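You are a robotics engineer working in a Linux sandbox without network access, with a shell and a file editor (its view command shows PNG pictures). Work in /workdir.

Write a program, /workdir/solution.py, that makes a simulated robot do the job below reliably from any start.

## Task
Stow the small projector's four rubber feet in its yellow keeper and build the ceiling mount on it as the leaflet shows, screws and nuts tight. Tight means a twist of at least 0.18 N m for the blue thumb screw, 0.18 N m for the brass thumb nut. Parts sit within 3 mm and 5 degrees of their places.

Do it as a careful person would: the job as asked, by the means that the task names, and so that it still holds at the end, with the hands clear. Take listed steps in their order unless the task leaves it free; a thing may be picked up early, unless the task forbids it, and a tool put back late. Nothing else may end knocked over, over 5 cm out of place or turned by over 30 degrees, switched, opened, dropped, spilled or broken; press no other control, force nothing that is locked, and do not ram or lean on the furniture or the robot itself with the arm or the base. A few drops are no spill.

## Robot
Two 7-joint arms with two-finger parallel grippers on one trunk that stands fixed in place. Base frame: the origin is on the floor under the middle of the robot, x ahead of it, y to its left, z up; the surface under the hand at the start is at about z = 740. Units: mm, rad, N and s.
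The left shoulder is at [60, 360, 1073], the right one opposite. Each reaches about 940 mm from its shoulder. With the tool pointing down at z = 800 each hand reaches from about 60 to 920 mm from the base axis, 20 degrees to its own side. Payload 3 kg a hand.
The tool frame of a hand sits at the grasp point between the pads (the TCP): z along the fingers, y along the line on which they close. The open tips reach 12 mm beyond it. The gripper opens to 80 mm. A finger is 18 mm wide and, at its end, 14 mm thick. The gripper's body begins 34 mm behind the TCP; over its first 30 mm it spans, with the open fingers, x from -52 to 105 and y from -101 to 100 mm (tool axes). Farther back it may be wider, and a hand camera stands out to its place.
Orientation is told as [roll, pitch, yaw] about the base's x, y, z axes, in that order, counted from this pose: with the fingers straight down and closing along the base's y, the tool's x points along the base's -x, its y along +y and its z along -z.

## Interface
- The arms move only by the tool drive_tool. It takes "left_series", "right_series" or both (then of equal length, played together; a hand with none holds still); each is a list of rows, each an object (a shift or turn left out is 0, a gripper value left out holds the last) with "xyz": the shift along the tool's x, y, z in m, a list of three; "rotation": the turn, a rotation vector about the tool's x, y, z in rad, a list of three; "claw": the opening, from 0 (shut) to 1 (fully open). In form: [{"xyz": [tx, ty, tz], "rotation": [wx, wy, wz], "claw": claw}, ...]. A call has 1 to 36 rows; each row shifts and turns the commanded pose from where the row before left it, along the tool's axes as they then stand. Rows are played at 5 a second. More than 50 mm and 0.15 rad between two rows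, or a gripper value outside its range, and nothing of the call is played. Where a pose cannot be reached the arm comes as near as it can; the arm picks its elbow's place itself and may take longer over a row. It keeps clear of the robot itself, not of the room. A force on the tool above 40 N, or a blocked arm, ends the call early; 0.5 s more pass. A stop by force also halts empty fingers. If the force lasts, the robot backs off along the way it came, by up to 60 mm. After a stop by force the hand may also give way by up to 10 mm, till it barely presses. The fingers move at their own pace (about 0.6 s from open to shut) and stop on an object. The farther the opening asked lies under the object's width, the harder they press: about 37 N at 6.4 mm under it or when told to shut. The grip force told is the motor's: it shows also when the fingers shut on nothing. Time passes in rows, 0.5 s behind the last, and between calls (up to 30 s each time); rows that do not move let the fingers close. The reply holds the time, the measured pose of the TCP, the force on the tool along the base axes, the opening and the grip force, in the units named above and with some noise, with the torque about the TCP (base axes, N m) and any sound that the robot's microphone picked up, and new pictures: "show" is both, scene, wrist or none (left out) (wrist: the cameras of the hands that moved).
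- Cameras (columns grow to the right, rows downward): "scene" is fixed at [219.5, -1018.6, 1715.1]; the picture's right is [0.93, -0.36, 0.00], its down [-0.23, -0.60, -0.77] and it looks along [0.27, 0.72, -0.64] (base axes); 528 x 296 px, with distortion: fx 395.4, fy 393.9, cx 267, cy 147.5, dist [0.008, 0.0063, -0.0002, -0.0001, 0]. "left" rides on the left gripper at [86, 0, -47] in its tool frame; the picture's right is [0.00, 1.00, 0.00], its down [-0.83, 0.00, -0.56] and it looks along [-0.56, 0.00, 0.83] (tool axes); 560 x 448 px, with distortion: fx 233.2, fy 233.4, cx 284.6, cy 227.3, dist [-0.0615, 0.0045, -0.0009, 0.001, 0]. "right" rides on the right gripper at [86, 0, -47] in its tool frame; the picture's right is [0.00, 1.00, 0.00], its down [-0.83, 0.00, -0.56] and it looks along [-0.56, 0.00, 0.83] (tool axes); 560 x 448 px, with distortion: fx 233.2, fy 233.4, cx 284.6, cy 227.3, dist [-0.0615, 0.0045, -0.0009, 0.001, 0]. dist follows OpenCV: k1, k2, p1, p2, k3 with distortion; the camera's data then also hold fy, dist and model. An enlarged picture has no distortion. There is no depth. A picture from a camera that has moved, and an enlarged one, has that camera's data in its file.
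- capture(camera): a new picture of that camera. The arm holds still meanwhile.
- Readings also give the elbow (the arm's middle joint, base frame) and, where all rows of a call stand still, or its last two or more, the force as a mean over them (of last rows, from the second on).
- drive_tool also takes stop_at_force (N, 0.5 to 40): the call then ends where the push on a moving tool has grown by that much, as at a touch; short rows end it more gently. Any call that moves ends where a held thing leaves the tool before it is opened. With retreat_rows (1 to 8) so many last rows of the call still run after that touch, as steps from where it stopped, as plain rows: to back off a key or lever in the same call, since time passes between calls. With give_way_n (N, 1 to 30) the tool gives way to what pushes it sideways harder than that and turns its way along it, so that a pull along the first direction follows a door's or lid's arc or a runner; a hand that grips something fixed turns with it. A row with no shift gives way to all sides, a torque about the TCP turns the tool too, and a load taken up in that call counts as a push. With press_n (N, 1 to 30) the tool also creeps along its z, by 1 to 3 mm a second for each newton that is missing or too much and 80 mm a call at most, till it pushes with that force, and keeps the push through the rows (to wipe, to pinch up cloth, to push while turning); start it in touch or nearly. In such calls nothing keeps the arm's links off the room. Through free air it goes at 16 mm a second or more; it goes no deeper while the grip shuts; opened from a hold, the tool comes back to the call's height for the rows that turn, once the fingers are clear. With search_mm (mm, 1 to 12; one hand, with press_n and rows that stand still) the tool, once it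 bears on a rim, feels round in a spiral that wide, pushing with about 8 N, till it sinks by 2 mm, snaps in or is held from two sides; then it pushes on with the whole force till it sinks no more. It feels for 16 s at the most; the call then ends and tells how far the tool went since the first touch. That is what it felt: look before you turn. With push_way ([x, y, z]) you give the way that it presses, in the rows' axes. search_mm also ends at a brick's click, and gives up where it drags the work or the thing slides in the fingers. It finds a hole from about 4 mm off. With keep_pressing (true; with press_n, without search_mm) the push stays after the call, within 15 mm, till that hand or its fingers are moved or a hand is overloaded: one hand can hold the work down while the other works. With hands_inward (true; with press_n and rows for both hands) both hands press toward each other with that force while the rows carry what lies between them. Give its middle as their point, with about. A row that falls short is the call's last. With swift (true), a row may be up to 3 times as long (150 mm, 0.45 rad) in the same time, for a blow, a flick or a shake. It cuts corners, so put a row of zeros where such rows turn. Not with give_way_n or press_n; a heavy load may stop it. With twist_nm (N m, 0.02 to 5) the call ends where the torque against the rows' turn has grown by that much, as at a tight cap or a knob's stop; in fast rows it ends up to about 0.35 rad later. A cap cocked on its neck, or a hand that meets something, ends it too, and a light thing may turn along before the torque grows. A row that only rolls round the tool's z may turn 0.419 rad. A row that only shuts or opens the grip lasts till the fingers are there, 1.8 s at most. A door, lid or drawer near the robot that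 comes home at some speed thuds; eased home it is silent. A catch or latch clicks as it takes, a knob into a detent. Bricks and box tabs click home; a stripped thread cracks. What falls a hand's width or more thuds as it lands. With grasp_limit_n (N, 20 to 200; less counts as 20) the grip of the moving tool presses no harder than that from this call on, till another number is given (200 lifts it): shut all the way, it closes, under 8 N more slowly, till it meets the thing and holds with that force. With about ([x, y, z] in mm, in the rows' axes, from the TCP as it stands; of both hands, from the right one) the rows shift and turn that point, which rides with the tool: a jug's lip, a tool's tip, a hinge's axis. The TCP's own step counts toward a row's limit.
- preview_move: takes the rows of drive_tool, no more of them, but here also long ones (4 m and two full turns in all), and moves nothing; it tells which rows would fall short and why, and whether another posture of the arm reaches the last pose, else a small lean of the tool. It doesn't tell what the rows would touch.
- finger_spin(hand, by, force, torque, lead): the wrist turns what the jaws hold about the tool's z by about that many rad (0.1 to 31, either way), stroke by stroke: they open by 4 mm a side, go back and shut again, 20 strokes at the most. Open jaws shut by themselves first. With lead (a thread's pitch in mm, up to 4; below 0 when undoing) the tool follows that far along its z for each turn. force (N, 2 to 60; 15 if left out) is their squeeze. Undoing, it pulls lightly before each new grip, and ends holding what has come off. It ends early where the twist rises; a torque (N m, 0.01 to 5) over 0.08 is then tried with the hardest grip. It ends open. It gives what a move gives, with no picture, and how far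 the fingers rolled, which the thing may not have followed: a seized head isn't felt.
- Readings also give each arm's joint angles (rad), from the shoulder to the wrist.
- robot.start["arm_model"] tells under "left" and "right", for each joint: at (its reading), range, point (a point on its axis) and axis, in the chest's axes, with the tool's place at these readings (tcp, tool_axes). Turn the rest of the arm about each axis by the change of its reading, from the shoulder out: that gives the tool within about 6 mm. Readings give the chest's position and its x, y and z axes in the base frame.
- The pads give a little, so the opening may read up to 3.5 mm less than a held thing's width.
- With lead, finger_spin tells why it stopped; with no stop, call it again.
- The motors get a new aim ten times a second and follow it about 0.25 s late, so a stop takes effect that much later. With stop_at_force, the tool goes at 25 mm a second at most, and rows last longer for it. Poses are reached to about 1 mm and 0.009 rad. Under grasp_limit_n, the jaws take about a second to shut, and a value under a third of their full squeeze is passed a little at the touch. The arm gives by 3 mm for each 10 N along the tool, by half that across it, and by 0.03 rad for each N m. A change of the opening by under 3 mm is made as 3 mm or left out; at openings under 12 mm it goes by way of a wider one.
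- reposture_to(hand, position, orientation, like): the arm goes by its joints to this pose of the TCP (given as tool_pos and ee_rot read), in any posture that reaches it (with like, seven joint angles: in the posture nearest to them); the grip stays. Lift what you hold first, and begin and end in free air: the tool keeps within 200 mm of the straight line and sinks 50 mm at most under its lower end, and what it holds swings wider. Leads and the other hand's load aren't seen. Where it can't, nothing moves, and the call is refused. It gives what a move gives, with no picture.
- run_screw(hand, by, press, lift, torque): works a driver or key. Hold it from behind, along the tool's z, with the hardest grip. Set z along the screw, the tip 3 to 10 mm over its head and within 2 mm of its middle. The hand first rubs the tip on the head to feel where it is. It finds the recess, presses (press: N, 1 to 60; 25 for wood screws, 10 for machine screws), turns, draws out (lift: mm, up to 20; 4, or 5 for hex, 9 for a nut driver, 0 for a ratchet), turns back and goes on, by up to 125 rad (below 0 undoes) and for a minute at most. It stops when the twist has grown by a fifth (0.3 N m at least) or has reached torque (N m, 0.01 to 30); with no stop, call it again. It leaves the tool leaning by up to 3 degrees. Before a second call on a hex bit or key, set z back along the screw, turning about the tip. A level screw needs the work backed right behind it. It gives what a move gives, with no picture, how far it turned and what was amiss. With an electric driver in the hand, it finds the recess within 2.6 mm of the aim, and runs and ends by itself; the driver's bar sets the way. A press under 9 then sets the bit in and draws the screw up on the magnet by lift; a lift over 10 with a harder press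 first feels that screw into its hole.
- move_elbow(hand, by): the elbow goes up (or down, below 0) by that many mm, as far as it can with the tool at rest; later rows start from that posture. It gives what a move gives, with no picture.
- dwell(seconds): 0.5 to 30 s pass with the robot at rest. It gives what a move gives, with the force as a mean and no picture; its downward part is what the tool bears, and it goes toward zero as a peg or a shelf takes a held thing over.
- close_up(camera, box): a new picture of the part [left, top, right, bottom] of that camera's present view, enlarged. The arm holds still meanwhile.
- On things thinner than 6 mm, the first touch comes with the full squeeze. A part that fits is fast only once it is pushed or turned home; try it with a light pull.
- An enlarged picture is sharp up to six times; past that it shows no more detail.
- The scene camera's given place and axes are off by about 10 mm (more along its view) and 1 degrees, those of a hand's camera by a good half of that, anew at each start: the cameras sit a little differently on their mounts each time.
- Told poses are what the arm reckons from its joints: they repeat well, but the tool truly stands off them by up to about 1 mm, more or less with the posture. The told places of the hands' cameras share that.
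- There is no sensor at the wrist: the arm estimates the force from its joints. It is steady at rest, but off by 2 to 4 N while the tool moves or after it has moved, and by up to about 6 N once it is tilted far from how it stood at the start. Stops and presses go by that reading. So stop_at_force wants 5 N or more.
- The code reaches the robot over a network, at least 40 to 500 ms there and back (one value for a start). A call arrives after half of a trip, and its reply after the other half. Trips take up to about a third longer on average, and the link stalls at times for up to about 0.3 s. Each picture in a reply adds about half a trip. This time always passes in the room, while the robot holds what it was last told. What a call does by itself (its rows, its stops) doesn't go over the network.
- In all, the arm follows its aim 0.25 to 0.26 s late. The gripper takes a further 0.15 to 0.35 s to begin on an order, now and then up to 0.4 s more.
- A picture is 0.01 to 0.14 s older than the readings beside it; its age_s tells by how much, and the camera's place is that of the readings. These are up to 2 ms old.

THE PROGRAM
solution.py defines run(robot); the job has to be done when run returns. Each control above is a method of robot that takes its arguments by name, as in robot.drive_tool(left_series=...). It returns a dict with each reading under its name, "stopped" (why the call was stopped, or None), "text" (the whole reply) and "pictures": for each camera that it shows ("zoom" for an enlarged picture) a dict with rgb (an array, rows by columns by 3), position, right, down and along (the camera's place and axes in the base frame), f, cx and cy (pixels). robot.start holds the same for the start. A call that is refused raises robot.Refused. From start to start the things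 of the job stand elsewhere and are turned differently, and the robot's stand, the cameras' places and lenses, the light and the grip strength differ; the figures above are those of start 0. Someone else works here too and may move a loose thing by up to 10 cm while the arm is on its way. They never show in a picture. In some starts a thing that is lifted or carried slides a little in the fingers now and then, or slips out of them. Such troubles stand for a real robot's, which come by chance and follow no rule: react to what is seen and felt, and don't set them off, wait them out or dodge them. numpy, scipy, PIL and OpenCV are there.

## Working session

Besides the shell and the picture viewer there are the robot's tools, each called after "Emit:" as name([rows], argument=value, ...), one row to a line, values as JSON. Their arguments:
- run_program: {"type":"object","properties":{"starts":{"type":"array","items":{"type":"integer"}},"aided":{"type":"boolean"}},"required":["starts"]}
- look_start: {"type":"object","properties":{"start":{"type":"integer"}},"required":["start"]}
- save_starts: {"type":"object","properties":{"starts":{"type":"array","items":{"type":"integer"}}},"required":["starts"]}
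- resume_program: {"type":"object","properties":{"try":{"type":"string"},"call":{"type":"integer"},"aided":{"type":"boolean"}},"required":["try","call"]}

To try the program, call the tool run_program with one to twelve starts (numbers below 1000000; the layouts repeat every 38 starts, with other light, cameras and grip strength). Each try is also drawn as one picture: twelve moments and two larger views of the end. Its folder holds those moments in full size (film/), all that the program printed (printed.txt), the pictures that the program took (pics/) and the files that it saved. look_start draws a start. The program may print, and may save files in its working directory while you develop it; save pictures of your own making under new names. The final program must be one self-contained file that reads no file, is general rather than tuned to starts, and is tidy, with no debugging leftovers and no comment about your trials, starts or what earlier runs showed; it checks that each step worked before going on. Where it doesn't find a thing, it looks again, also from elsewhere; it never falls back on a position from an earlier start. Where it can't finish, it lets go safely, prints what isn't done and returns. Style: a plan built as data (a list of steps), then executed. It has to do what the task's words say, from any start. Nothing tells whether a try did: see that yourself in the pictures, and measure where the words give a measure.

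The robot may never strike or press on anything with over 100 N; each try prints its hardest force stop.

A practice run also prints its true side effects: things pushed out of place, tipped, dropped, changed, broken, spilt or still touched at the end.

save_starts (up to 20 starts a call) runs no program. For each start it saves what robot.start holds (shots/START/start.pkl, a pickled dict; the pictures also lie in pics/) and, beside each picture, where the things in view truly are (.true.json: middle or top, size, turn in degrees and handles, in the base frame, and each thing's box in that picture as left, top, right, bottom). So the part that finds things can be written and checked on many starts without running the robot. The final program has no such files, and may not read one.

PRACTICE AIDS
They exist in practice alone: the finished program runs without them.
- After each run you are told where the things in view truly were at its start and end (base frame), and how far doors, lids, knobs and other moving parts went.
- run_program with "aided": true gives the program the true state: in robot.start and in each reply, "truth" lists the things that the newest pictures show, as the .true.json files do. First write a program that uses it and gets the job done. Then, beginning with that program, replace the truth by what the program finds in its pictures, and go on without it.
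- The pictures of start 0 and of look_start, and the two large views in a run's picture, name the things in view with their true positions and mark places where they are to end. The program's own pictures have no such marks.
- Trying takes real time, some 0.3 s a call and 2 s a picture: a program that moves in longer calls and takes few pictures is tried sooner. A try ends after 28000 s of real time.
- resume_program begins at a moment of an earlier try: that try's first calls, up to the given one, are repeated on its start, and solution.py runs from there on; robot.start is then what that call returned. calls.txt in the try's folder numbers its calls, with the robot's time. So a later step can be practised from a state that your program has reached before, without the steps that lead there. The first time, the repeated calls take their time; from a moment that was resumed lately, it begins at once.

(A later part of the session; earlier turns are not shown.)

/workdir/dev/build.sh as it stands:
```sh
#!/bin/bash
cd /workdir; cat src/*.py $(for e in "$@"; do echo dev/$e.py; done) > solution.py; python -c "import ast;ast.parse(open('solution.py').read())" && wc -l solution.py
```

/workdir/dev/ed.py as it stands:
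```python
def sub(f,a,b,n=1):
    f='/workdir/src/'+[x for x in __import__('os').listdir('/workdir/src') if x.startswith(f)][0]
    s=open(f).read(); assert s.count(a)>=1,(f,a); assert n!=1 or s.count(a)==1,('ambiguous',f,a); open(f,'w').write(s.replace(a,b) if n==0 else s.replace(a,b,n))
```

```bash
cd /workdir && cat src/f_scene.py src/h_planner.py
```

```text
# ------------------------------------------------------------------------------------------------- scene

Site = namedtuple('Site', 'pose way depth marks')  # where a thing goes, how it goes in and what has to be seen


class Thing:
    def __init__(self, kind, pose):
        self.kind, self.pose = kind, pose
        self.seat = None  # the seat that it has been put in
        self.remote = False  # whether it has to be fetched before the assembly is in the way
        self.aligned = False  # whether what it clamps there has been centred under it
        self.fast = False  # whether it has been pressed home or screwed tight there

    @property
    def solids(self):
        return self.kind.shape.solids.moved(self.pose)

    @property
    def middle(self):
        return apply(self.pose, self.kind.middle)

    def is_twin(self, other):
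        return np.mean(other.solids.distance(apply(self.pose, self.kind.inner)) < 2) > 0.3

    def gap_to(self, other):
        return other.solids.distance(apply(self.pose, self.kind.balls[:, :3])).min()


class Scene:
    """What is known of the things on the table."""

    def __init__(self, table):
        self.table = table
        self.things = []
        self.free = np.zeros((0, 3))  # points of the table that were seen bare, each with the bare radius round it
        self.outline = rectangle(2000, 2000)  # of the table, anticlockwise
        self.clutter = Solids()  # keeps the hands off what is not part of the job
        self.unknown = Solids()  # keeps the hands off what has not been found yet

    def all(self, kind):
        return [thing for thing in self.things if thing.kind is kind]

    def loose(self, kind=None):
        return [thing for thing in self.things if thing.kind.grips and not thing.seat and kind in (None, thing.kind)]

    @property
    def projector(self):
        return self.all(PROJECTOR)[0]

    def missing(self, kind):
        return STOCK[kind] - len(self.all(kind))

    def layer(self, height, near=200.0):
        """The room up to some height over the table, from some distance ahead of the robot on."""
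        return block((near, -2000, self.table - 60), (2000, 2000, self.table + height))

    def level(self, pose):
        return frame(np.r_[pose[:2, 3], self.table], rotation(Z, heading(pose)))

    def solids(self, *but):
        return sum((thing.solids for thing in self.things if thing not in but), self.layer(0, -200) + self.clutter)

    def over_table(self, points, margin=0.0):
        inside = np.ones(len(points), bool)
        for corner, way in zip(self.outline, unit(np.roll(self.outline, -1, 0) - self.outline)):
            inside &= (points[:, :2] - corner) @ [-way[1], way[0]] > margin
        return inside

    def riders(self):
        """The things that stand on the projector."""
        local = [np.abs(apply(inverse(self.projector.pose), thing.middle) - [0, 0, 140]) for thing in self.things]
        return [thing for thing, place in zip(self.things, local)
                if (place < [130, 105, 60]).all() and thing.kind is not PROJECTOR]

    def assembly(self):
        """The projector with what has been built onto it, as one model."""
        shape = Shape().include(PROJECTOR.shape)
        for thing in self.things:
            if thing.seat:
                shape.include(thing.kind.shape, inverse(self.projector.pose) @ thing.pose)
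        return shape

    def place(self, thing, pose):
        if thing.kind is PROJECTOR:
            for rider in self.riders():
                rider.pose = pose @ inverse(thing.pose) @ rider.pose
        thing.pose = pose

    @contextmanager
    def supposing(self, without, pose=None):
        """For a while, leave out some things and have the projector at another pose."""
        things, poses = self.things, [thing.pose for thing in self.things]
        self.things = [thing for thing in things if thing not in without]
        self.place(self.projector, self.projector.pose if pose is None else pose)
        try:
            yield
        finally:
            self.things = things
            for thing, kept in zip(things, poses):
                thing.pose = kept

    def anchor(self, seat):
        """The thing that is in a seat (the projector for no seat)."""
        return next((thing for thing in self.things if thing.seat is seat), None) if seat else self.projector

    def site(self, seat):
        """Where a seat is now, going by the things that bear its marks."""
        base = self.projector.pose
        marks = np.array([apply(closest(self.anchor(by).pose @ by.kind.turns @ inverse(by.pose), base)
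                                if by and self.anchor(by) else base, point) for by, point in seat.marks])
        planned = apply(base, [point for _, point in seat.marks])
        twist = angle_about(Z, planned[-1] - planned[0], marks[-1] - marks[0]) if len(marks) > 1 else 0.0
        change = frame(marks.mean(0)) @ turn(Z, twist) @ frame(-planned.mean(0)) @ base
        return Site(change @ seat.pose, change[:3, :3] @ seat.way, seat.depth, marks)

    def sits(self, thing, seat):
        """Whether a thing is in a seat; one that is not fast yet may stand out by the tight stretch."""
        site, spare = self.site(seat), 0 if thing.fast else 1.3 * seat.tight
        off = thing.middle - apply(site.pose, thing.kind.middle)
        return (-3 < -off @ site.way < 2.2 + spare + seat.pitch and np.linalg.norm(np.cross(off, site.way)) < (4.0 if spare else 2.8)
                and twist_between(thing.kind, thing.pose, site.pose) < rad(20 if spare else 4.5))

    def intruders(self, seat):
        """The loose things that are in a seat or on the way into it."""
        site = self.site(seat)
        way_in = carried(frame(-np.outer(np.linspace(0, site.depth + 8, 8), site.way)) @ site.pose, seat.kind.balls)
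        return [thing for thing in self.loose() if thing.solids.room(way_in, 2).min() < 2]


# ----------------------------------------------------------------------------------------------- planner

HOVER, LIFT = 70.0, 30.0
EASY_REACH = 765.0  # how far from its shoulder, seen from above, a hand still works well upright
OUTPOSTS = [(x, y, 0) for x, y in SOCKETS] + [(0, -165, 0)]  # where on the projector it has to: the sockets, and before the pin
TRAIL = 92.0  # the radius at which the projector's friction on the table acts
DIRECT, STAGED, AWKWARD = range(3)  # routes in one go, by way of stops, and beginning with a spare grip
Transfer = namedtuple('Transfer', 'thing hand grip source site final')
Pull = namedtuple('Pull', 'hand grip poses')


def cheapest_route(costs, to_site):
    """The total cost and the legs (from, to, choice) of the best route, given the cost of each choice at each node.

    Node 0 is the start. The route ends at node 1 if that is a site, else at any other node.
    """
    to_go = np.full(len(costs), np.inf)
    to_go[1:2 if to_site else None] = 0.0
    for _ in range(3 * to_site):
        to_go[2:] = (costs[2:] + (costs + to_go[:, None]).min(0)).min(1) + 3.0
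    total, node, legs = (costs[0] + costs + to_go[:, None]).min(), 0, []
    while np.isfinite(total) and to_go[node] > 0:
        legs.append((node, *np.unravel_index((costs[node] + costs + to_go[:, None]).argmin(), costs.shape)))
        node = legs[-1][1]
    return total, legs


class Planner:
    """Finds grips, stops on the way and paths that are within reach and clear of the scene."""

    def __init__(self, scene, hands):
        self.scene, self.hands = scene, hands
        self.shunned = []  # tool poses with which something went wrong

    @contextmanager
    def trying(self, tool):
        try:
            yield
        except Setback:
            self.shunned.append(tool)
            raise

    # grips and routes

    def chances(self, grips, poses, solids, roll=0.7):
        """The cost (hands x poses x grips) of having the jaws round a thing at each of some poses."""
        tools = (poses[:, None] @ np.array([grip.tool for grip in grips])).reshape(-1, 4, 4)
        lean, rolled = np.arccos(np.clip(-tools[:, 2, 2], -1, 1)), np.abs(tools[:, 2, 1])
        cost = np.tile([grip.cost for grip in grips], len(poses)) + 0.6 * lean ** 2 + 4 * rolled ** 2
        for tool in self.shunned:
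            cost += 1.5 * np.exp(-(((tools - tool)[:, :3] / [0.9, 0.9, 0.9, 40]) ** 2).sum((1, 2)))
        opened, shut = np.array([[finger_balls(grip.opening), finger_balls(grip.width)] for grip in grips]).swapaxes(0, 1)
        live = np.flatnonzero((lean < 1.62) & (rolled < roll))
        for spheres, least, easy in ((PALM[::9], 4, 4), (PALM, 4, 16), (opened, 0.7, 3), (shut, 0.7, 2)):
            room = solids.room(carried(tools[live], spheres if spheres.ndim == 2 else spheres[live % len(spheres)]), easy)
            cost[live] += 1.5 * ((easy - room) / easy) ** 2
            live = live[room >= least]
        costs = np.full((2, len(tools)), np.inf)
        for k, hand in enumerate(self.hands if len(live) else []):
            joints, strain = hand.arm.postures(tools[live])
            reached = np.isfinite(strain)
            room = solids.room(hand.arm.balls(joints[reached]), 10)
            costs[k, live[reached]] = np.where(room >= 10, cost[live[reached]] + strain[reached], np.inf)
        return costs.reshape(2, len(poses), -1)

    def can_grip(self, thing, solids):
        kind = thing.kind
        return any(np.isfinite(self.chances(grips, thing.pose @ kind.turns, solids)).any() for grips in (kind.grips, kind.spares))

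    def stops(self, thing, solids, on_projector):
        """Poses where a thing can be set down, to be gripped anew or to be out of the way."""
        scene, kind = self.scene, thing.kind
        free = scene.free[(scene.free[:, 2] > 0.8 * kind.radius) & scene.over_table(scene.free, 100)]
        upside_down = kind.round and bool(thing.pose[2, 2] < -0.6)
        topples = [kind.resting(turn(Y, rad(115)))] * (upside_down and kind is SCREW)  # it falls onto its side from there
        spots = np.c_[free[:, :2], np.full(len(free), scene.table + 15)]
        room = Solids(solids.poses[1:], solids.sizes[1:]).distance(spots)
        merit = np.minimum(room, 110 + kind.radius) - 0.08 * np.hypot(spots[:, 0] - 520, spots[:, 1])
        places = []
        while len(places) < 7 and merit.max(initial=-np.inf) > -np.inf:
            best = spots[merit.argmax()]
            merit[np.linalg.norm(spots - best, axis=1) < 90] = -np.inf
            places += [(shift(best[0], best[1], scene.table), kind.rests + topples)]
        if on_projector and kind in (NUT, SPACER, FOOT, POST, DISC):
            tops = [(0, 0, PLATEAU)] + [(x, y, DECK) for x, y in ((-45, 86), (0, 86), (45, 86), (-110, 0), (110, 0)) if kind.round]
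            places += [(scene.projector.pose @ shift(*top), kind.rests[:1 + 2 * upside_down:2]) for top in tops]
        found = []
        for place, rests in places:
            for rest in rests:
                count = 1 if kind.round and abs(rest[2, 2]) > 0.99 else 6 if kind is DISC else 12
                found += [place @ turn(Z, k * np.pi / 6) @ rest for k in range(count)]
        found = np.reshape(found, (-1, 4, 4))
        return found[solids.room(carried(shift(z=7) @ found, kind.balls), 6) >= 6]

    def choose(self, things, seat, keep_off=Solids()):
        """The best way to begin bringing one of the things to a seat (or just elsewhere, without one)."""
        site, found = seat and self.scene.site(seat), []
        for effort, enough in [(DIRECT, 0), (STAGED, 6), (AWKWARD, 12)][not seat:]:
            for thing in things:
                if min([cost for cost, _ in found], default=np.inf) > enough:
                    found += self.route(thing, site, effort, keep_off)
        if not found:
            raise Blocked(f'no way is found to move the {things[0].kind.name}')
        return min(found, key=lambda way: way[0])[1]

    def route(self, thing, site, effort, keep_off):
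        """The cost and the first leg of the best route from a thing's pose to the site."""
        kind, solids = thing.kind, self.scene.solids(thing)
        holder = next((hand for hand in self.hands if hand.load is thing), None)
        poses, extra = [pose @ kind.turns for pose in [thing.pose] + ([site.pose] if site else [])], []
        if holder:
            extra = [holder.grip._replace(tool=inverse(holder.hold))]
        elif effort == AWKWARD:
            cost = self.chances(kind.spares, poses[0], solids).min((0, 1))
            extra = [kind.spares[k] for k in np.argsort(cost)[:min(30, np.isfinite(cost).sum())]]
        grips = kind.grips + extra
        costs = [self.chances(grips, each, solids) for each in poses]
        if holder:
            costs[0][:] = np.inf
            costs[0][self.hands.index(holder), 0, -1] = 0
        if site:
            costs[1][..., [grip.spare for grip in grips]] = np.inf
        if not all(np.isfinite(each).any() for each in costs):
            return []
        stops = [] if effort == DIRECT else self.stops(thing, solids + keep_off, bool(site))
        if len(stops):
            stops = stops[:, None] @ kind.turns[::2 if kind.round else 1]
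            poses += list(stops)
            costs += np.split(self.chances(grips, stops.reshape(-1, 4, 4), solids, 0.4 if kind.round else 0.7), len(stops), 1)
        covered = solids.room(carried(frame(np.outer([0.3, 0.6, 1], LIFT * Z)) @ thing.pose, kind.balls), 0).min() < -1
        best = np.array([each.min(1).ravel() for each in costs])
        for _ in range(120):
            total, legs = cheapest_route(best, bool(site))
            transfers = []
            for first, last, choice in legs:
                k, g = divmod(choice, len(grips))
                turns = [costs[node][k, :, g].argmin() for node in (first, last)]
                source, target, final = poses[first][turns[0]], poses[last][turns[1]], bool(site) and last == 1
                end = site._replace(pose=target) if final else Site(target, -Z, 2.0, [])
                transfers.append(Transfer(thing, self.hands[k], grips[g], source, end, final))
                flaw = self.flaw(transfers[-1], held=bool(holder) and first == 0)
                if flaw is not None:
                    node = (first, last)[flaw]
                    costs[node][k, turns[flaw], g] = np.inf
                    best[node, choice] = costs[node][k, :, g].min()
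                    break
            else:
                return [(total + 6 * covered, transfers[0])] if legs else []
        return []

    def flaw(self, transfer, held):
        """Which end of a transfer (0 or 1) the hand cannot come up to, if any."""
        end = 0
        with suppress(Blocked):
            if not held:
                self.hover(transfer.hand, transfer.source @ transfer.grip.tool, transfer.thing, transfer.grip.opening)
            end = 1
            self.hover(transfer.hand, transfer.site.pose @ transfer.grip.tool, transfer.thing, transfer.grip.opening)
            self.outlook(transfer, inverse(transfer.grip.tool), quick=True)
< truncated lines 289-295 >
...ax([np.roll(costs, k, 1) for k in range(-roll, roll + 1)], 0)
        costs += np.array([np.linalg.norm(hand.pose[:3, 3] - thing.middle) / 600 for hand in self.hands])[:, None, None]
        if not np.isfinite(costs.min()):
            raise Blocked(f'the {thing.kind.name} cannot be reached from above')
        k, variant, g = np.unravel_index(costs.argmin(), costs.shape)
        return self.hands[k], grips[g], poses[variant]

    def along_axis(self, thing):
        poses = frame(self.scene.site(thing.seat).pose[:3, 3]) @ SPINS
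        return self.in_place(thing, [grip for grip in thing.kind.grips if grip.square], poses, 3 * bool(thing.seat.pitch))

    def across_leg(self, screw):
        arm = self.scene.anchor(screw.seat.clamps)
        pose = self.scene.site(arm.seat).pose
        return self.in_place(arm, LEG_GRIPS[np.sign(apply(inverse(pose), screw.middle)[1])], pose[None])

    # making room

    def make_room(self, things, need, deep=True):
        """A transfer or a pull that leads towards need(thing) no longer being blocked for one of the things."""
        scene = self.scene

        def possible(thing, without, pose=None):
            with scene.supposing([other for other in without if other is not thing], pose), suppress(Blocked):
                return bool(need(thing))
            return False

        movable = scene.loose()
        for thing in things:
            near = [other for other in scene.loose() if other is not thing
                    and (thing.gap_to(other) < 170 or other in scene.riders())]
            if near and possible(thing, near):
                for other in sorted(near, key=thing.gap_to, reverse=True):
                    if len(near) > 1 and possible(thing, [each for each in near if each is not other]):
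                        near.remove(other)
                with suppress(Blocked):
                    return self.set_aside(near, Solids(), deep)
                movable = [other for other in movable if other not in near]
        if not deep or any(possible(thing, movable) for thing in things):
            raise Blocked(f'the {things[0].kind.name} is hemmed in')
        return self.drag(lambda pose: any(possible(thing, movable, pose) for thing in things))

    def set_aside(self, things, keep_off, deep=True, far=False):
        """A move towards having one of the things elsewhere: deep allows clearing others away, far even a pull."""
        try:
            return self.choose(things, None, keep_off)
        except Blocked:
            if not deep:
                raise
        return self.make_room(things, lambda thing: self.choose([thing], None, keep_off), deep=far)

    def stretch(self, pose):
        """How far the hands have to reach for the work on the projector if it has this pose."""
        shoulders = np.array([hand.arm.shoulder for hand in self.hands])
        return np.linalg.norm((apply(pose, OUTPOSTS)[:, None] - shoulders)[..., :2], axis=-1).min(1).max()

    def pulls(self):
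        """Straight pulls on a socket: each with its cost, the socket, the projector's poses and the loose things in its way."""
        scene, start = self.scene, self.scene.projector.pose
        others = [thing for thing in scene.things if thing is not scene.projector and thing not in scene.riders()]
        for k, socket in enumerate(np.c_[SOCKETS, np.zeros(4)]):
            for angle in rad(np.arange(-100, 101, 20)):
                step, poses = 10 * rotation(Z, angle) @ unit(start[:3, :3] @ socket), [start]
                for _ in range(18):
                    lever, pivot = poses[-1][:3, :3] @ socket, apply(poses[-1], socket)
                    spin = np.cross(lever, step)[2] / (TRAIL ** 2 + lever @ lever)
                    poses.append(frame(pivot + step) @ turn(Z, spin) @ frame(-pivot) @ poses[-1])
                flanks = carried(np.array(poses), FLANKS)
                gaps = np.array([thing.solids.room(flanks, 10) for thing in others])
                hit = np.maximum.accumulate(gaps < gaps[:, :1] - 1.5, axis=1)
                for n in range(2, len(poses), 2):
                    swept = [thing for thing, flag in zip(others, hit[:, n]) if flag]
                    if not all(thing.kind.grips for thing in swept) or not scene.over_table(flanks[n], 10).all():
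                        break
                    strain = max(self.stretch(poses[n]) - EASY_REACH, 0) / 12
                    yield n / 10 + len(swept) + 3 * apart(start, poses[n])[1] + strain, k, poses[:n + 1], swept

    def drag(self, good):
        """The next move towards having the projector at a pose that is good, if need be by a zigzag of pulls."""
        start = self.scene.projector.pose
        with suppress(Blocked):
            return self.drag_once(good)
        if any(good(shift(-back) @ start) for back in (70, 140)):
            for gain in (50, 30, 12):
                with suppress(Blocked):
                    return self.drag_once(lambda pose: pose[0, 3] < start[0, 3] - gain)
        raise Blocked('no way is found to make room')

    def drag_once(self, good):
        """A pull that leaves the projector at a pose that is good, or a move that clears the way for it."""
        scene, stuck = self.scene, []
        for _, socket, poses, swept in sorted(self.pulls(), key=lambda pull: pull[0]):
            if any(set(things) <= set(swept) for things in stuck) or not good(poses[-1]):
                continue
            costs = 0
            for pose in poses[0], poses[-1]:
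                with scene.supposing(swept, pose):
                    costs = costs + self.chances(SOCKET_GRIPS[socket], pose[None], scene.solids())[:, 0]
            for k, g in zip(*np.unravel_index(np.argsort(costs, axis=None)[:8], costs.shape)):
                hand, grip = self.hands[k], SOCKET_GRIPS[socket][g]
                if not np.isfinite(costs[k, g]) or self.follow(
                        hand, hand.arm.posture(poses[0] @ grip.tool), [pose @ grip.tool for pose in poses]) is None:
                    continue
                if not swept:
                    return Pull(hand, grip, poses)
                with suppress(Blocked):
                    return self.set_aside(swept, sum((PROJECTOR.shape.solids.moved(pose) for pose in poses[::-4]), Solids()))
                stuck.append(swept)
                break
        raise Blocked('no single pull will do')

    # paths

    def room(self, hand, joints, solids, gap, load=None, most=30.0):
        """The narrowest gap to the scene for each posture of an arm, with a load (kind and hold) if it has one."""
        tools = hand.arm.tool(joints)
        spheres = [carried(tools, np.vstack([PALM, finger_balls(gap)])), hand.arm.balls(joints)]
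        if load:
            spheres.append(carried(tools @ load[1], load[0].balls))
        return solids.room(np.hstack(spheres), most)

    def require_room(self, hand, tool, thing):
        """Make sure that the hand, as it is, can go on to a tool pose and touches nothing there but the thing."""
        joints = self.follow(hand, hand.joints, [tool])
        if joints is None or self.room(hand, joints, self.scene.solids(thing), hand.gap)[0] < -0.8:
            raise Blocked(f'there is no room for the hand at the {thing.kind.name}')

    def lift(self, thing):
        """The straight move that gets a thing clear of what it lies on or sticks in."""
        ways = LIFT * np.array([Z, 2 * Z] + [2 * thing.pose[:3, 2]] * (thing.kind is PIN and thing in self.scene.riders()))
        return ways[self.scene.solids(thing).room(carried(frame(ways) @ thing.pose, thing.kind.balls), 5).argmax()]

    def follow(self, hand, joints, poses):
        """Postures near the given one for some poses, or None where one is out of reach."""
        found, cost = hand.arm.postures(np.array(poses), joints, 2.0)
        return found if np.isfinite(cost).all() and np.abs(found - joints).max() < 1.3 else None

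    def paths(self, hand, goal):
        """Lists of postures, the simplest first, that lead the hand to the goal posture with room to spare."""
        solids = self.scene.solids(hand.load) + self.scene.unknown
        load = hand.load and (hand.load.kind, hand.hold)
        start = hand.joints
        ends = self.room(hand, np.array([start, goal]), solids, hand.gap, load)

        def raised(joints, height):
            pose = hand.arm.tool(joints)
            rise = self.scene.table + height - pose[2, 3]
            if rise < 25:
                return []
            inward = unit((hand.arm.shoulder - pose[:3, 3]) * [1, 1, 0])
            found, cost = hand.arm.postures(frame(rise * Z + inward * [[0], [0.3 * rise], [rise]]) @ pose, joints, 1.0)
            return list(found[np.isfinite(cost)][:1])

        def freed(joints, room):
            pose = hand.arm.tool(joints)
            lines = unit(np.array([-pose[:3, 2], Z, Z + X, Z - X, Z + Y, Z - Y]))[:, None] * np.arange(10, 61, 10)[:, None]
            found, cost = hand.arm.postures(frame(lines.reshape(-1, 3)) @ pose, joints, 2.0)
            gain = np.where(np.isfinite(cost), self.room(hand, found, solids, hand.gap, load) - room, -np.inf).reshape(6, 6).sum(1)
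            return [found[6 * gain.argmax() + 5]] if room < 20 and gain.max() > 0 else []

        def detours(first, last):
            yield []
            for height in (170, 250, 340):
                up, down = raised(first, height), raised(last, height)
                yield from (down, up, up + down)
            middle = np.r_[hand.home[:6], (first[6] + last[6]) / 2]
            for between_them in (raised((first + last) / 2, 400), [middle], [np.r_[middle[:6], first[6]], middle]):
                yield up + between_them + down

        def ways():
            yield from ([start] + way + [goal] for way in detours(start, goal))
            out, back = [start] + freed(start, ends[0]), freed(goal, ends[1]) + [goal]
            if len(out + back) > 2:
                yield from (out + way + back for way in detours(out[-1], back[0]))

        narrow = []
        for way in ways():
            way = self.subdivided(hand, way)
            joints = np.vstack([np.linspace(a, b, 2 + int(np.abs(b - a).max() / 0.04)) for a, b in zip(way, way[1:])])
            places = hand.arm.tool(joints)[:, :3, 3]
            wanted = np.minimum(25, np.minimum(ends[0] - 1 + 0.25 * np.linalg.norm(places - places[0], axis=1),
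                                               ends[1] - 1 + 0.25 * np.linalg.norm(places - places[-1], axis=1)))
            room = self.room(hand, joints, solids, hand.gap, load)
            if (room >= wanted).all():
                yield way[1:]
            elif (room >= np.minimum(wanted, 5)).all():
                narrow.append(way[1:])
        yield from narrow

    def subdivided(self, hand, way):
        """The same path with more postures where the tool would stray far from a straight line."""
        if len(way) > 2:
            return self.subdivided(hand, way[:2]) + self.subdivided(hand, way[1:])[1:]
        places = hand.arm.tool(np.linspace(*way, 9))[:, :3, 3]
        stray = np.linalg.norm(places - np.linspace(places[0], places[-1], 9), axis=1).max()
        if stray < 150 and places[:, 2].min() > places[[0, -1], 2].min() - 35 and np.abs(way[1] - way[0]).max() < 2.6:
            return way
        return self.subdivided(hand, [way[0], (way[0] + way[1]) / 2, way[1]])

    def hover(self, hand, tool, thing=None, opening=0.0):
        """The posture from which the hand goes straight on to a tool pose; with a thing, that line has to be clear."""
        way = self.follow(hand, hand.arm.posture(tool), [tool @ shift(z=-back) for back in np.linspace(HOVER, 10, 5)])
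        if way is None or thing and self.room(hand, way, self.scene.solids(thing), opening).min() < 0.5:
            raise Blocked('no clear way down')
        return way[0]

    def outlook(self, transfer, hold, quick=False):
        """A posture near the transfer's site from which the camera sees its marks and the hand goes straight on."""
        thing, hand, site, gap = transfer.thing, transfer.hand, transfer.site, transfer.grip.width
        solids = self.scene.solids(thing)
        first = frame(-(site.depth + 8) * site.way) @ site.pose @ inverse(hold)
        offsets = [(up, back, side) for up in (15, 40, 70) for back in (0, 50, 100) for side in (0, 50, 100)]
        poses = np.array([shift(z=up) @ first @ shift(x=-side, z=-back) for up, back, side in offsets])
        found, cost = hand.arm.postures(poses, hand.arm.posture(site.pose @ inverse(hold)), 1.0)
        cost = cost + np.linalg.norm(poses[:, :3, 3] - first[:3, 3], axis=1) / 40
        for mark in [] if quick else site.marks:
            ring = np.c_[circle(*mark[:2], 8)[::9], np.full(8, mark[2])]
            for k in np.flatnonzero(np.isfinite(cost)):
                camera = poses[k] @ hand.mount
                hiding = hand_solids(gap).moved(poses[k]) + thing.kind.shape.solids.moved(poses[k] @ hold)
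                local = apply(inverse(camera), ring)
                seen = (hiding + solids.near(camera[:3, 3], 250)).hits(camera[:3, 3], ring) > 0.9
                cost[k] += 15 * (1 - (seen & (np.abs(local[:, :2]) < local[:, 2:] * [0.95, 0.75]).all(1)).mean())
        for k in np.argsort(cost)[:np.isfinite(cost).sum()]:
            way = self.follow(hand, found[k], [between(poses[k], first, share) for share in (0, 0.25, 0.5, 0.75, 1)])
            if way is not None and (self.room(hand, way, solids, gap, (thing.kind, hold)) > [8, 4, 3, 2, 0]).all():
                return found[k]
        raise Blocked('no clear way in')

    def viewpoints(self, hand, point, distances, count, avoid):
        """Postures, as unlike as can be, from which the hand's camera faces a point."""
        options = [(yaw, pitch, back) for yaw in range(-180, 180, 30) for pitch in (10, 35, 55) for back in distances]
        facing = frame(axes=DOWN @ hand.mount[:3, :3])
        level = np.arccos(hand.mount[2, 2])
        cameras = np.array([frame(point) @ turn(Z, rad(yaw)) @ turn(Y, level - rad(pitch)) @ facing @ shift(z=-back)
                            for yaw, pitch, back in options])
        joints, cost = hand.arm.postures(cameras @ inverse(hand.mount))
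        solids = self.scene.solids(hand.load)
        usable = (cost < 2.5) & (self.room(hand, joints, solids + self.scene.unknown + avoid, 80) > 12)
        hidden = [solids.hits(camera[:3, 3], point[None] + 10 * Z)[0] < 0.9 for camera in cameras]
        traits = np.c_[cameras[:, :3, :3].reshape(-1, 9), np.array(options)[:, 2] / 110]
        merit, cost, chosen = np.where(usable, 9 - cost, -np.inf), np.where(usable, 0.2 * cost + hidden, 0), []
        while len(chosen) < min(count, usable.sum()):
            chosen.append((merit - cost).argmax())
            merit = np.minimum(merit, np.linalg.norm(traits - traits[chosen[-1]], axis=1))
            merit[chosen[-1]] = -np.inf
        return [joints[k] for k in sorted(chosen, key=lambda k: joints[k, 6])]
```

```bash
cd /workdir && cat src/i_plan.py src/k_work.py src/l_run.py; cat dev/drop.py
```

```text
# -------------------------------------------------------------------------------------------------- plan

@dataclass(eq=False)
class Seat:
    """The place of one part, in the projector's frame."""
    name: str
    kind: Kind
    pose: np.ndarray
    marks: list  # what the part goes into or onto: each a seat (None for the projector itself) and a point
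    depth: float  # how far it goes in
    way: tuple = (0, 0, -1)
    tight: float = 0.0  # the last stretch of the depth, which takes pressing or, with a pitch, turning
    pitch: float = 0.0
    squeeze: float = 200.0  # the grip to turn it with: the jaws slip before the thread comes to harm
    slack: float = 2.0  # how much earlier it may come to a stop
    slide: float = 0.0  # the stretch before the tight one that it slides by itself
    clamps: 'Seat' = None


Step = namedtuple('Step', 'action seat', defaults=[None])


def build_plan():
    feet = [Seat(f'rubber foot {k + 1} in the keeper', FOOT, shift(x, y, RING_FLOOR), [(None, (x, y, 88))], 5.8,
                 tight=3.0, slack=1.5) for k, (x, y) in enumerate(RINGS)]
    spacers = [Seat(f'spacer {k + 1} in its socket', SPACER, shift(x, y, SOCKET_FLOOR), [(None, (x, y, 94))], 5.0, slack=2.5)
               for k, (x, y) in enumerate(SOCKETS)]
    bores = [(spacer, (x, y, 107.5)) for spacer, (x, y) in zip(spacers, SOCKETS)]
    arms = [Seat(f'arm {k + 1} on its spacers', ARM, half @ shift(STUD_X, 0, ARM_TOP), bores[2 * k:2 * k + 2], 2.5, slack=1.5)
            for k, half in enumerate(HALVES)]
    screws = [Seat(f'thumb screw {k + 1} in its socket', SCREW, shift(x, y, ARM_TOP), [bores[k]], 21.5, tight=3.2, pitch=0.8,
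                   squeeze=27.0, slide=7.0, clamps=arms[k // 2]) for k, (x, y) in enumerate(SOCKETS)]
    studs = [(arm, (x, 0, 120)) for arm, x in zip(arms, (STUD_X, -STUD_X))]
    disc = Seat('the disc on the studs', DISC, shift(z=DISC_TOP), studs, 15.5, slack=2.5)
    nuts = [Seat(f'thumb nut {k + 1} on its stud', NUT, shift(*stud[1][:2], DISC_TOP), [stud], 12.5, tight=6.0, pitch=1.0,
                 slack=3.5) for k, stud in enumerate(studs)]
    cheeks = [(disc, (0, y, DISC_TOP + PIN_HEIGHT)) for y in (-CHEEK, CHEEK)]
    post = Seat('the drop post in the clevis', POST, shift(z=DISC_TOP), cheeks, 45.5, slack=2.5)
    pin = Seat('the locking pin through the post', PIN, frame(cheeks[0][1], rotation(X, np.pi / 2)), cheeks, 46.0, (0, 1, 0))
    return ([Step('find_things'), Step('draw_near')]
            + [Step(action, foot) for foot in feet for action in ('place', 'press')]
            + [Step('gather')] + [Step('place', seat) for seat in spacers + arms + screws]
            + [Step(action, screw) for action in ('align', 'tighten') for screw in screws]
            + [Step('place', seat) for seat in [disc] + nuts]
            + [Step('tighten', nut) for nut in nuts]
            + [Step('place', post), Step('place', pin), Step('inspect')])


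# -------------------------------------------------------------------------------------------------- work

TIGHT = 0.18  # N m, for screws and nuts alike
TWIST_NOISE = 0.1  # of one reading
STROKE = 1.25  # how far the wrist rolls at a time to turn them
PUSH, STIFFNESS = 32.0, 3.3  # the force on a push fit, and how many N the arm builds up for each mm that it is held back
PATIENCE = 24  # how many moves and searches one step may take


class Worker(Scout):
    """Carries out the steps of a plan: picks, puts, presses and screws, and checks each result."""

    def __init__(self, robot, seats):
        super().__init__(robot)
        self.seats = seats
        self.finished = set()  # the steps without a seat that are done
        self.tries = Counter()
        self.sunk = Counter()  # how far the part in each seat has been screwed down

    def is_done(self, step):
        if not step.seat:
            return step in self.finished
        thing = self.scene.anchor(step.seat)
        return bool(thing) and (thing.fast or {'place': True, 'align': thing.aligned}.get(step.action, False))

    def execute(self, plan):
        """Work on the first step that is not done, thinking it over after each setback, until none is left."""
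        lost, trouble = None, 'there is no headway'
        while step := next((step for step in plan if not self.is_done(step)), None):
            if not self.tries[step]:
                self.planner.shunned.clear()
            elif self.tries[step] >= PATIENCE:
                raise Setback(trouble)
            self.tries[step] += 1
            try:
                if lost:
                    self.refind(lost)
                    lost = None
                elif getattr(self, step.action)(step):
                    self.finished.add(step)
            except Setback as setback:
                lost, trouble = self.dropped() or setback.thing, str(setback)

    @property
    def held(self):
        return [hand.load for hand in self.hands if hand.load]

    def dropped(self):
        """The thing that has left the jaws unasked, if one has."""
        for hand in self.hands:
            if hand.load:
                hand.call('dwell', seconds=1.0)
                if hand.empty:
                    thing, hand.load = hand.load, None
                    return thing

    def withdraw(self):
        """Put down what is held and take both hands out of the way."""
        for _ in range(3):
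            with suppress(Setback):
                self.dropped()
                if self.held:
                    self.perform(self.planner.choose(self.held, None))
        for hand in self.hands:
            with suppress(Setback):
                self.follow_path(hand, hand.home)

    # the actions of the plan; those without a seat tell when they have finished

    def find_things(self, step):
        self.survey(stray=40 * (self.tries[step] > 1))
        return True

    def draw_near(self, step):
        """Drag the projector if some of the work on it would be out of reach."""
        stretch = self.planner.stretch
        enough = max(stretch(self.scene.projector.pose) - 20, EASY_REACH + 12)
        if self.held:
            return self.perform(self.planner.choose(self.held, None))
        if stretch(self.scene.projector.pose) < EASY_REACH + 20 or self.tries[step] > PATIENCE / 2:
            return True
        try:
            move = self.planner.drag(lambda pose: stretch(pose) < enough)
        except Blocked:
            return True
        self.perform(move)

    def gather(self, step):
        """Fetch the parts that the assembly would put out of reach later on."""
        scene = self.scene
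        later = sum((seat.kind.shape.solids.moved(scene.projector.pose @ seat.pose) for seat in self.seats
                     if seat.kind not in (POST, PIN)), scene.solids(*scene.loose()))
        for thing in scene.loose():
            thing.remote = thing.remote or not (thing in scene.riders() or self.planner.can_grip(thing, later))
        parts = self.held or [thing for thing in scene.loose() if thing.remote]
        if not parts or self.tries[step] > PATIENCE / 2:
            return True
        try:
            move = self.planner.set_aside(parts, Solids(), far=not self.held)
        except Blocked:
            return True
        self.perform(move)

    def place(self, step):
        """Take a part one leg of its way to a seat, or make room for that."""
        scene, seat = self.scene, step.seat
        if not scene.loose(seat.kind):
            self.search(seat.kind)
        intruders = [thing for thing in scene.intruders(seat) if thing not in self.held]
        parts = self.held or intruders or scene.loose(seat.kind)
        if not parts:
            self.tries[step] += PATIENCE // 3
            raise Setback(f'no {seat.kind.name} is to be found')
        if not self.held and parts[0].kind is seat.kind and scene.sits(parts[0], seat):
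            parts[0].seat = seat
        elif parts[0].kind is not seat.kind or len(intruders + self.held) > 1 or any(hand.askew for hand in self.hands):
            self.perform(self.planner.set_aside(parts, Solids()))
        else:
            try:
                move = self.planner.choose(parts, seat)
            except Blocked:
                move = self.way_out(parts, lambda thing: self.planner.choose([thing], seat))
            self.perform(move, seat)

    def press(self, step):
        self.work_on(step, self.planner.along_axis, self.press_home)

    def align(self, step):
        self.work_on(step, self.planner.across_leg, self.centre_arm)

    def tighten(self, step):
        self.work_on(step, self.planner.along_axis, self.screw_down)

    def inspect(self, _):
        """Look the assembly over from all round, for the parts that nothing holds down."""
        scene = self.scene
        views = self.circle_round(apply(scene.projector.pose, [0, -30, 120]), 110, (280,), 5)
        if not self.refit(scene.projector, views, 4.0, LEVEL):
            raise Lost(scene.projector)
        for thing in scene.all(FOOT) + scene.all(POST) + scene.all(PIN):
            seen = self.refit(thing, views, 5.0, LYING)
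            if seen is False or seen and not scene.sits(thing, thing.seat):
                if thing.kind is POST:  # it cannot go back in past the pin
                    scene.all(PIN)[0].seat = None
                raise Lost(thing, 'has left its place')
        return True

    # picking and putting

    def way_out(self, things, need):
        """A move that may end a blockage; where there is none, a loose thing is looked at anew."""
        if self.held:
            return self.planner.choose(self.held, None)
        try:
            return self.planner.make_room(things, need)
        except Blocked:
            if things[0].seat:
                raise
            raise Lost(things[0], 'cannot be got at') from None

    def perform(self, move, seat=None):
        """Carry out a pull, or a transfer to a stop or into a seat."""
        if isinstance(move, Pull):
            with self.planner.trying(move.poses[0] @ move.grip.tool):
                return self.pull(move)
        if not move.hand.load:
            with self.planner.trying(move.source @ move.grip.tool):
                self.pick(move)
        with self.planner.trying(move.site.pose @ move.grip.tool):
            self.travel(move.hand, self.planner.outlook(move, move.hand.hold))
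            if move.final:
                self.install(move, seat)
            else:
                self.put_down(move)

    def hover_over(self, hand, pose, grip):
        self.travel(hand, self.planner.hover(hand, pose @ grip.tool))
        hand.grip = grip
        hand.jaws(grip.opening)

    def close_in(self, hand, tool, thing):
        """Bring the open jaws straight on to a tool pose round a thing."""
        lowest = (carried(tool[None], finger_balls(hand.gap))[0] @ [0, 0, 1, -1]).min()
        tool = shift(z=max(0, self.scene.table + 1.2 - lowest)) @ tool
        self.planner.require_room(hand, tool, thing)
        stopped = hand.move(tool @ shift(z=-26), step=8, stop_at_force=11) or hand.move(tool, step=5, stop_at_force=7)
        if stopped and apart(hand.pose, tool)[0] > 2.5:
            hand.move(tool @ shift(z=-HOVER))
            raise Lost(thing, 'or something else was in the way of the fingers')

    def grasp(self, hand, pose, thing):
        self.close_in(hand, pose @ hand.grip.tool, thing)
        hand.jaws(0)
        if not hand.fits:
            self.release(hand)
            raise Lost(thing, 'was not between the jaws as planned')

    def release(self, hand):
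        hand.load = None
        hand.jaws(max(hand.grip.opening, hand.gap + 6))
        self.back_off(hand)

    def back_off(self, hand):
        hand.move(hand.pose @ shift(z=-HOVER), step=18, rest=1)

    def pick(self, transfer):
        thing, hand, grip = transfer[:3]
        thing.pose = transfer.source
        self.hover_over(hand, thing.pose, grip)
        self.sight(hand, thing, 7.0)
        self.grasp(hand, thing.pose, thing)
        start = hand.pose
        hand.load, hand.hold = thing, inverse(start) @ thing.pose
        hand.hold[1, 3] = inverse(grip.tool)[1, 3]
        thing.remote = thing.aligned = thing.fast = False
        if hand.move(frame(self.planner.lift(thing)) @ start, step=5, rest=1, stop_at_force=32 if thing.kind is FOOT else 14):
            hand.call('dwell', seconds=1.0)
            if not hand.empty:
                hand.move(start, step=3, stop_at_force=25)
                self.release(hand)
            raise Lost(thing, 'could not be lifted')
        self.measure_hold(hand)

    def lower(self, hand, site):
        """Take the load along the site's way until it touches or is a little beyond; tells whether it has touched."""
        def tool(height):
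            return frame(-height * site.way) @ site.pose @ inverse(hand.hold)

        stopped = hand.move(tool(site.depth + 8), tool(site.depth + 3), step=8, stop_at_force=11)
        if stopped:
            raise Setback(f'the {hand.side} arm was stopped: {stopped}')
        return hand.move(tool(-2.0), step=2.0, stop_at_force=7)

    def put_down(self, transfer):
        thing, hand = transfer[:2]
        spot, projector = transfer.site.pose[:3, 3], self.scene.projector
        if spot[2] > self.scene.table + DECK - 5 and self.refit(projector, [hand.look(spot, 150)], 4.0, LEVEL) is False:
            raise Lost(projector)
        self.measure_hold(hand)
        self.lower(hand, transfer.site)
        self.release(hand)
        self.sight(hand, thing, 16.0)

    def install(self, transfer, seat):
        """Put the load into its seat, as far as it goes without turning or hard pressing."""
        thing, hand = transfer[:2]
        variant = inverse(self.scene.site(seat).pose) @ transfer.site.pose
        site = self.measure_site(hand, seat)
        short = seat.tight + seat.slide
        site = site._replace(pose=frame(-short * site.way) @ site.pose @ variant, depth=seat.depth - short)
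        self.measure_hold(hand)
        if hand.askew:
            raise Setback(f'the {thing.kind.name} has twisted in the jaws')
        self.planner.require_room(hand, site.pose @ inverse(hand.hold), thing)

        def left():
            return (site.pose[:3, 3] - thing.pose[:3, 3]) @ site.way

        try:
            if not self.lower(hand, site):
                self.measure_projector(hand, site.marks[:1])
            elif left() > seat.slack and not hand.empty:
                hand.press(site.way, 10, search_mm=3)
            if left() > seat.slack:
                raise Setback(f'the {thing.kind.name} did not go in')
        except Setback:
            hand.move(frame(min(left() - site.depth - 12, 0) * site.way) @ hand.pose, step=6)
            raise
        self.release(hand)
        self.sunk[seat] = 0.0
        self.measure_seated(hand, thing, seat)

    def pull(self, pull):
        """Drag the projector by one of its sockets."""
        hand, grip, poses = pull
        projector = self.scene.projector
        self.hover_over(hand, projector.pose, grip)
        self.measure_projector(hand, [apply(projector.pose, grip.tool[:3, 3])])
        self.grasp(hand, projector.pose, projector)
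        hold = inverse(poses[0]) @ hand.pose
        hand.drag([pose @ hold for pose in poses[1:]])
        self.scene.place(projector, poses[-1] @ inverse(poses[0]) @ projector.pose)
        self.release(hand)
        self.locate_projector()

    # fastening

    def work_on(self, step, access, means):
        """Work on a seated part by some means, or make room for that."""
        thing = self.scene.anchor(step.seat)
        try:
            hand, grip, pose = access(thing)
        except Blocked:
            return self.perform(self.way_out([thing], access))
        with self.planner.trying(pose @ grip.tool):
            means(hand, grip, pose, thing)

    def press_home(self, hand, grip, pose, thing):
        """Press on a part's top with the shut fingertips, and feel whether it has gone all the way down."""
        if hand.pose[2, 2] > -0.999 or np.linalg.norm((hand.pose - pose)[:2, 3]) > 10 or self.planner.shunned:
            self.hover_over(hand, pose, grip)
            self.measure_seated(hand, thing, thing.seat)
        site = self.scene.site(thing.seat).pose
        home = frame(apply(site, [0, 0, 2 * thing.kind.middle[2] + TIP]), hand.pose[:3, :3])
        hand.jaws(0)
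        hand.move(home @ shift(z=-9), step=20)
        stopped = hand.steer([home @ shift(z=PUSH / STIFFNESS)], step=1.5, rest=2)
        thing.fast = not stopped and hand.reading('ft_force')[2] > PUSH / 2 and -3 < (hand.pose - home)[2, 3] < 1.2
        hand.steer([home @ shift(z=-HOVER)], step=15, rest=1)
        hand.jaws(grip.opening)
        self.measure_seated(hand, thing, thing.seat)

    def centre_arm(self, hand, grip, pose, screw):
        """Pinch an arm's leg where it belongs, so that its end drops round the spacer's step if it has ridden up."""
        arm = self.scene.anchor(screw.seat.clamps)
        self.hover_over(hand, pose, grip)
        self.measure_projector(hand, [screw.pose[:3, 3]])
        self.grasp(hand, self.scene.projector.pose @ arm.seat.pose, arm)
        self.release(hand)
        if self.offset_under(hand, arm, screw) > 1.8 and len(self.planner.shunned) < 2:
            raise Setback('the mount arm does not lie flat on its spacer')
        screw.aligned = True

    def screw_down(self, hand, grip, pose, thing):
        """Turn a part stroke by stroke until the jaws slip on it, with a twist that is measured to be enough."""
        seat, grip = thing.seat, grip._replace(tool=grip.tool @ turn(Z, -STROKE / 2))
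        self.hover_over(hand, pose, grip)
        self.measure_seated(hand, thing, seat)
        self.close_in(hand, frame(thing.pose[:3, 3], pose[:3, :3]) @ grip.tool, thing)
        lead, rising, idle, slow = seat.pitch * STROKE / (2 * np.pi), False, [], []
        try:
            hand.jaws(grip.opening, grasp_limit_n=seat.squeeze)
            for depth in np.arange(self.sunk[seat] + lead, max(self.sunk[seat], seat.tight) + 16 * lead, lead):
                count = 7 if rising or depth > seat.tight else 1  # the twist peaks at the rim's lobes, so it is read often
                twists = [hand.roll(thing, STROKE / count, True, lead * (depth < seat.tight) / count) for _ in range(count)]
                idle.append(hand.roll(thing, -STROKE, False))
                rising, slow = np.mean(twists) - np.mean(idle + [0]) > TIGHT / 2, slow[-7:] + [twists] if count > 1 else []
                if not rising:
                    self.sunk[seat] = depth
                elif len(slow) > 2 and np.mean(slow, 0).max() - np.mean(idle) > TIGHT + 1.5 * TWIST_NOISE / np.sqrt(len(slow)):
                    break
            else:
                raise Setback(f'the {thing.kind.name} does not get tight')
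            thing.fast = self.sunk[seat] > seat.tight - 1.5
            if not thing.fast:
                for angle in (STROKE, -STROKE) * 4:
                    hand.roll(thing, angle, shut=angle < 0)
                self.sunk[seat], thing.aligned = self.sunk[seat] - 4 * lead, False
                raise Setback(f'the {thing.kind.name} jammed')
        finally:
            hand.jaws(grip.opening, grasp_limit_n=200)
            self.back_off(hand)
        self.measure_seated(hand, thing, seat)
def run(robot):
    plan = build_plan()
    worker = Worker(robot, [step.seat for step in plan if step.action == 'place'])
    try:
        worker.execute(plan)
    except Setback as setback:
        print(f'Giving up: {setback}.')
    worker.withdraw()
    for step in plan:
        if not worker.is_done(step):
            print('Not done:', step.action.replace('_', ' '), step.seat.name if step.seat else '')
# offline: drop a part somewhere under its way and see whether the planner copes.  drop.py SEED COUNT [steps]
exec(open('/workdir/dev/sim.py').read().split("if __name__")[0])
import signal
RUNS=sorted({x.split('/')[-2] for x in glob.glob('/workdir/runs/0[3-9]*/ck36.pkl') if x.split('/')[-2]>'035'})
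def case(seed,steps=(2,6,11,14,15,16,17,20,29,30,31,34,35)):
    r=np.random.default_rng(seed); run=RUNS[:6][r.integers(6)]; k=steps[r.integers(len(steps))]; w,plan=state(run,'ck%d'%k); sc=w.scene; seat=plan[k].seat; kind=seat.kind
    t=sc.loose(kind)[0]; a,b=t.middle,sc.site(seat).pose[:3,3]; sol=sc.solids(t)
    for _ in range(300):
        p=a+(b-a)*r.uniform()+r.normal(size=3)*50; rests=kind.rests[1:] if kind is POST else kind.rests; rest=rests[r.integers(len(rests))]
        if not sc.over_table(p[None],20)[0]: continue
        T=frame(np.r_[p[:2],sc.table])@turn(Z,r.uniform(0,6.28))@rest; hs=np.arange(170,-1,-1.0); room=sol.room(carried(frame(np.outer(hs,Z))@T,kind.balls),3)
        if room.min()>0.3: h=0
        else: h=hs[np.argmax(room<0.3)]
        T=frame(h*Z)@T; m=apply(T,kind.middle); under=np.c_[circle(*m[:2],4)[::9],np.full(8,sc.table+h-1.5)]
        if h<1.5 or (sol.distance(under)<1).all(): break
    t.pose=T; w.n=seed; return w,plan,k,t,run,h
if __name__=='__main__' and len(sys.argv)>2:
  def alarm(*a): raise TimeoutError()
  signal.signal(signal.SIGALRM,alarm)
  for seed in range(int(sys.argv[1]),int(sys.argv[1])+int(sys.argv[2])):
    w,plan,k,t,run,h=case(seed,*([tuple(map(int,sys.argv[3:]))] if sys.argv[3:] else [])); loc=apply(inverse(w.scene.projector.pose),t.middle); tilt=np.degrees(np.arccos(np.clip(t.pose[2,2],-1,1)))
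    last=max(j for j,s in enumerate(plan) if s.seat and s.action=='place' and s.seat.kind is t.kind); signal.alarm(60); m0=t.middle
    try: o,dt=simulate(w,plan[k:last+1])
    except TimeoutError: o,dt=['TIMEOUT'],60
    signal.alarm(0); print(seed,'BAD' if o[-1][:4] in('FAIL','LOOP','TIME') else 'ok',run[4:],k,t.kind.name,m0.round(),'loc',loc.round(),'tilt %.0f h %.0f %.0fs'%(tilt,h,dt),*o,flush=True)
```

```bash
cd /workdir && cat > dev/t.py <<'E'
exec(open('/workdir/dev/ed.py').read())
sub('h', "kind.rests[:1 + 2 * upside_down:2]", "kind.rests[:1 + 2 * upside_down]")
E
python dev/t.py && bash dev/build.sh h && for s in 166 37; do python dev/drop.py $s 1 & done; wait; for s in 104 100; do python dev/drop.py $s 1 & done; wait
```

```text
2688 solution.py
37 ok start2 30 thumb nut [513. -50. 747.] loc [  82. -158.    7.] tilt 180 h 0 6s nu34/15 nu>stop!45/44 nu>stop nu45/44
166 ok start8 30 thumb nut [472. -93. 748.] loc [ 173. -103.    8.] tilt 180 h 0 7s nu nu>stop!15/74 nu>stop nu45/45
104 ok start17 31 thumb nut [487. -99. 747.] loc [  76. -148.    8.] tilt 180 h 0 6s nu>stop!45/44 nu>stop nu45/45
100 ok start17 31 thumb nut [576.  -9. 858.] loc [ -0. -47. 119.] tilt 180 h 111 7s nu>stop!15/74 nu>stop nu45/45
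```

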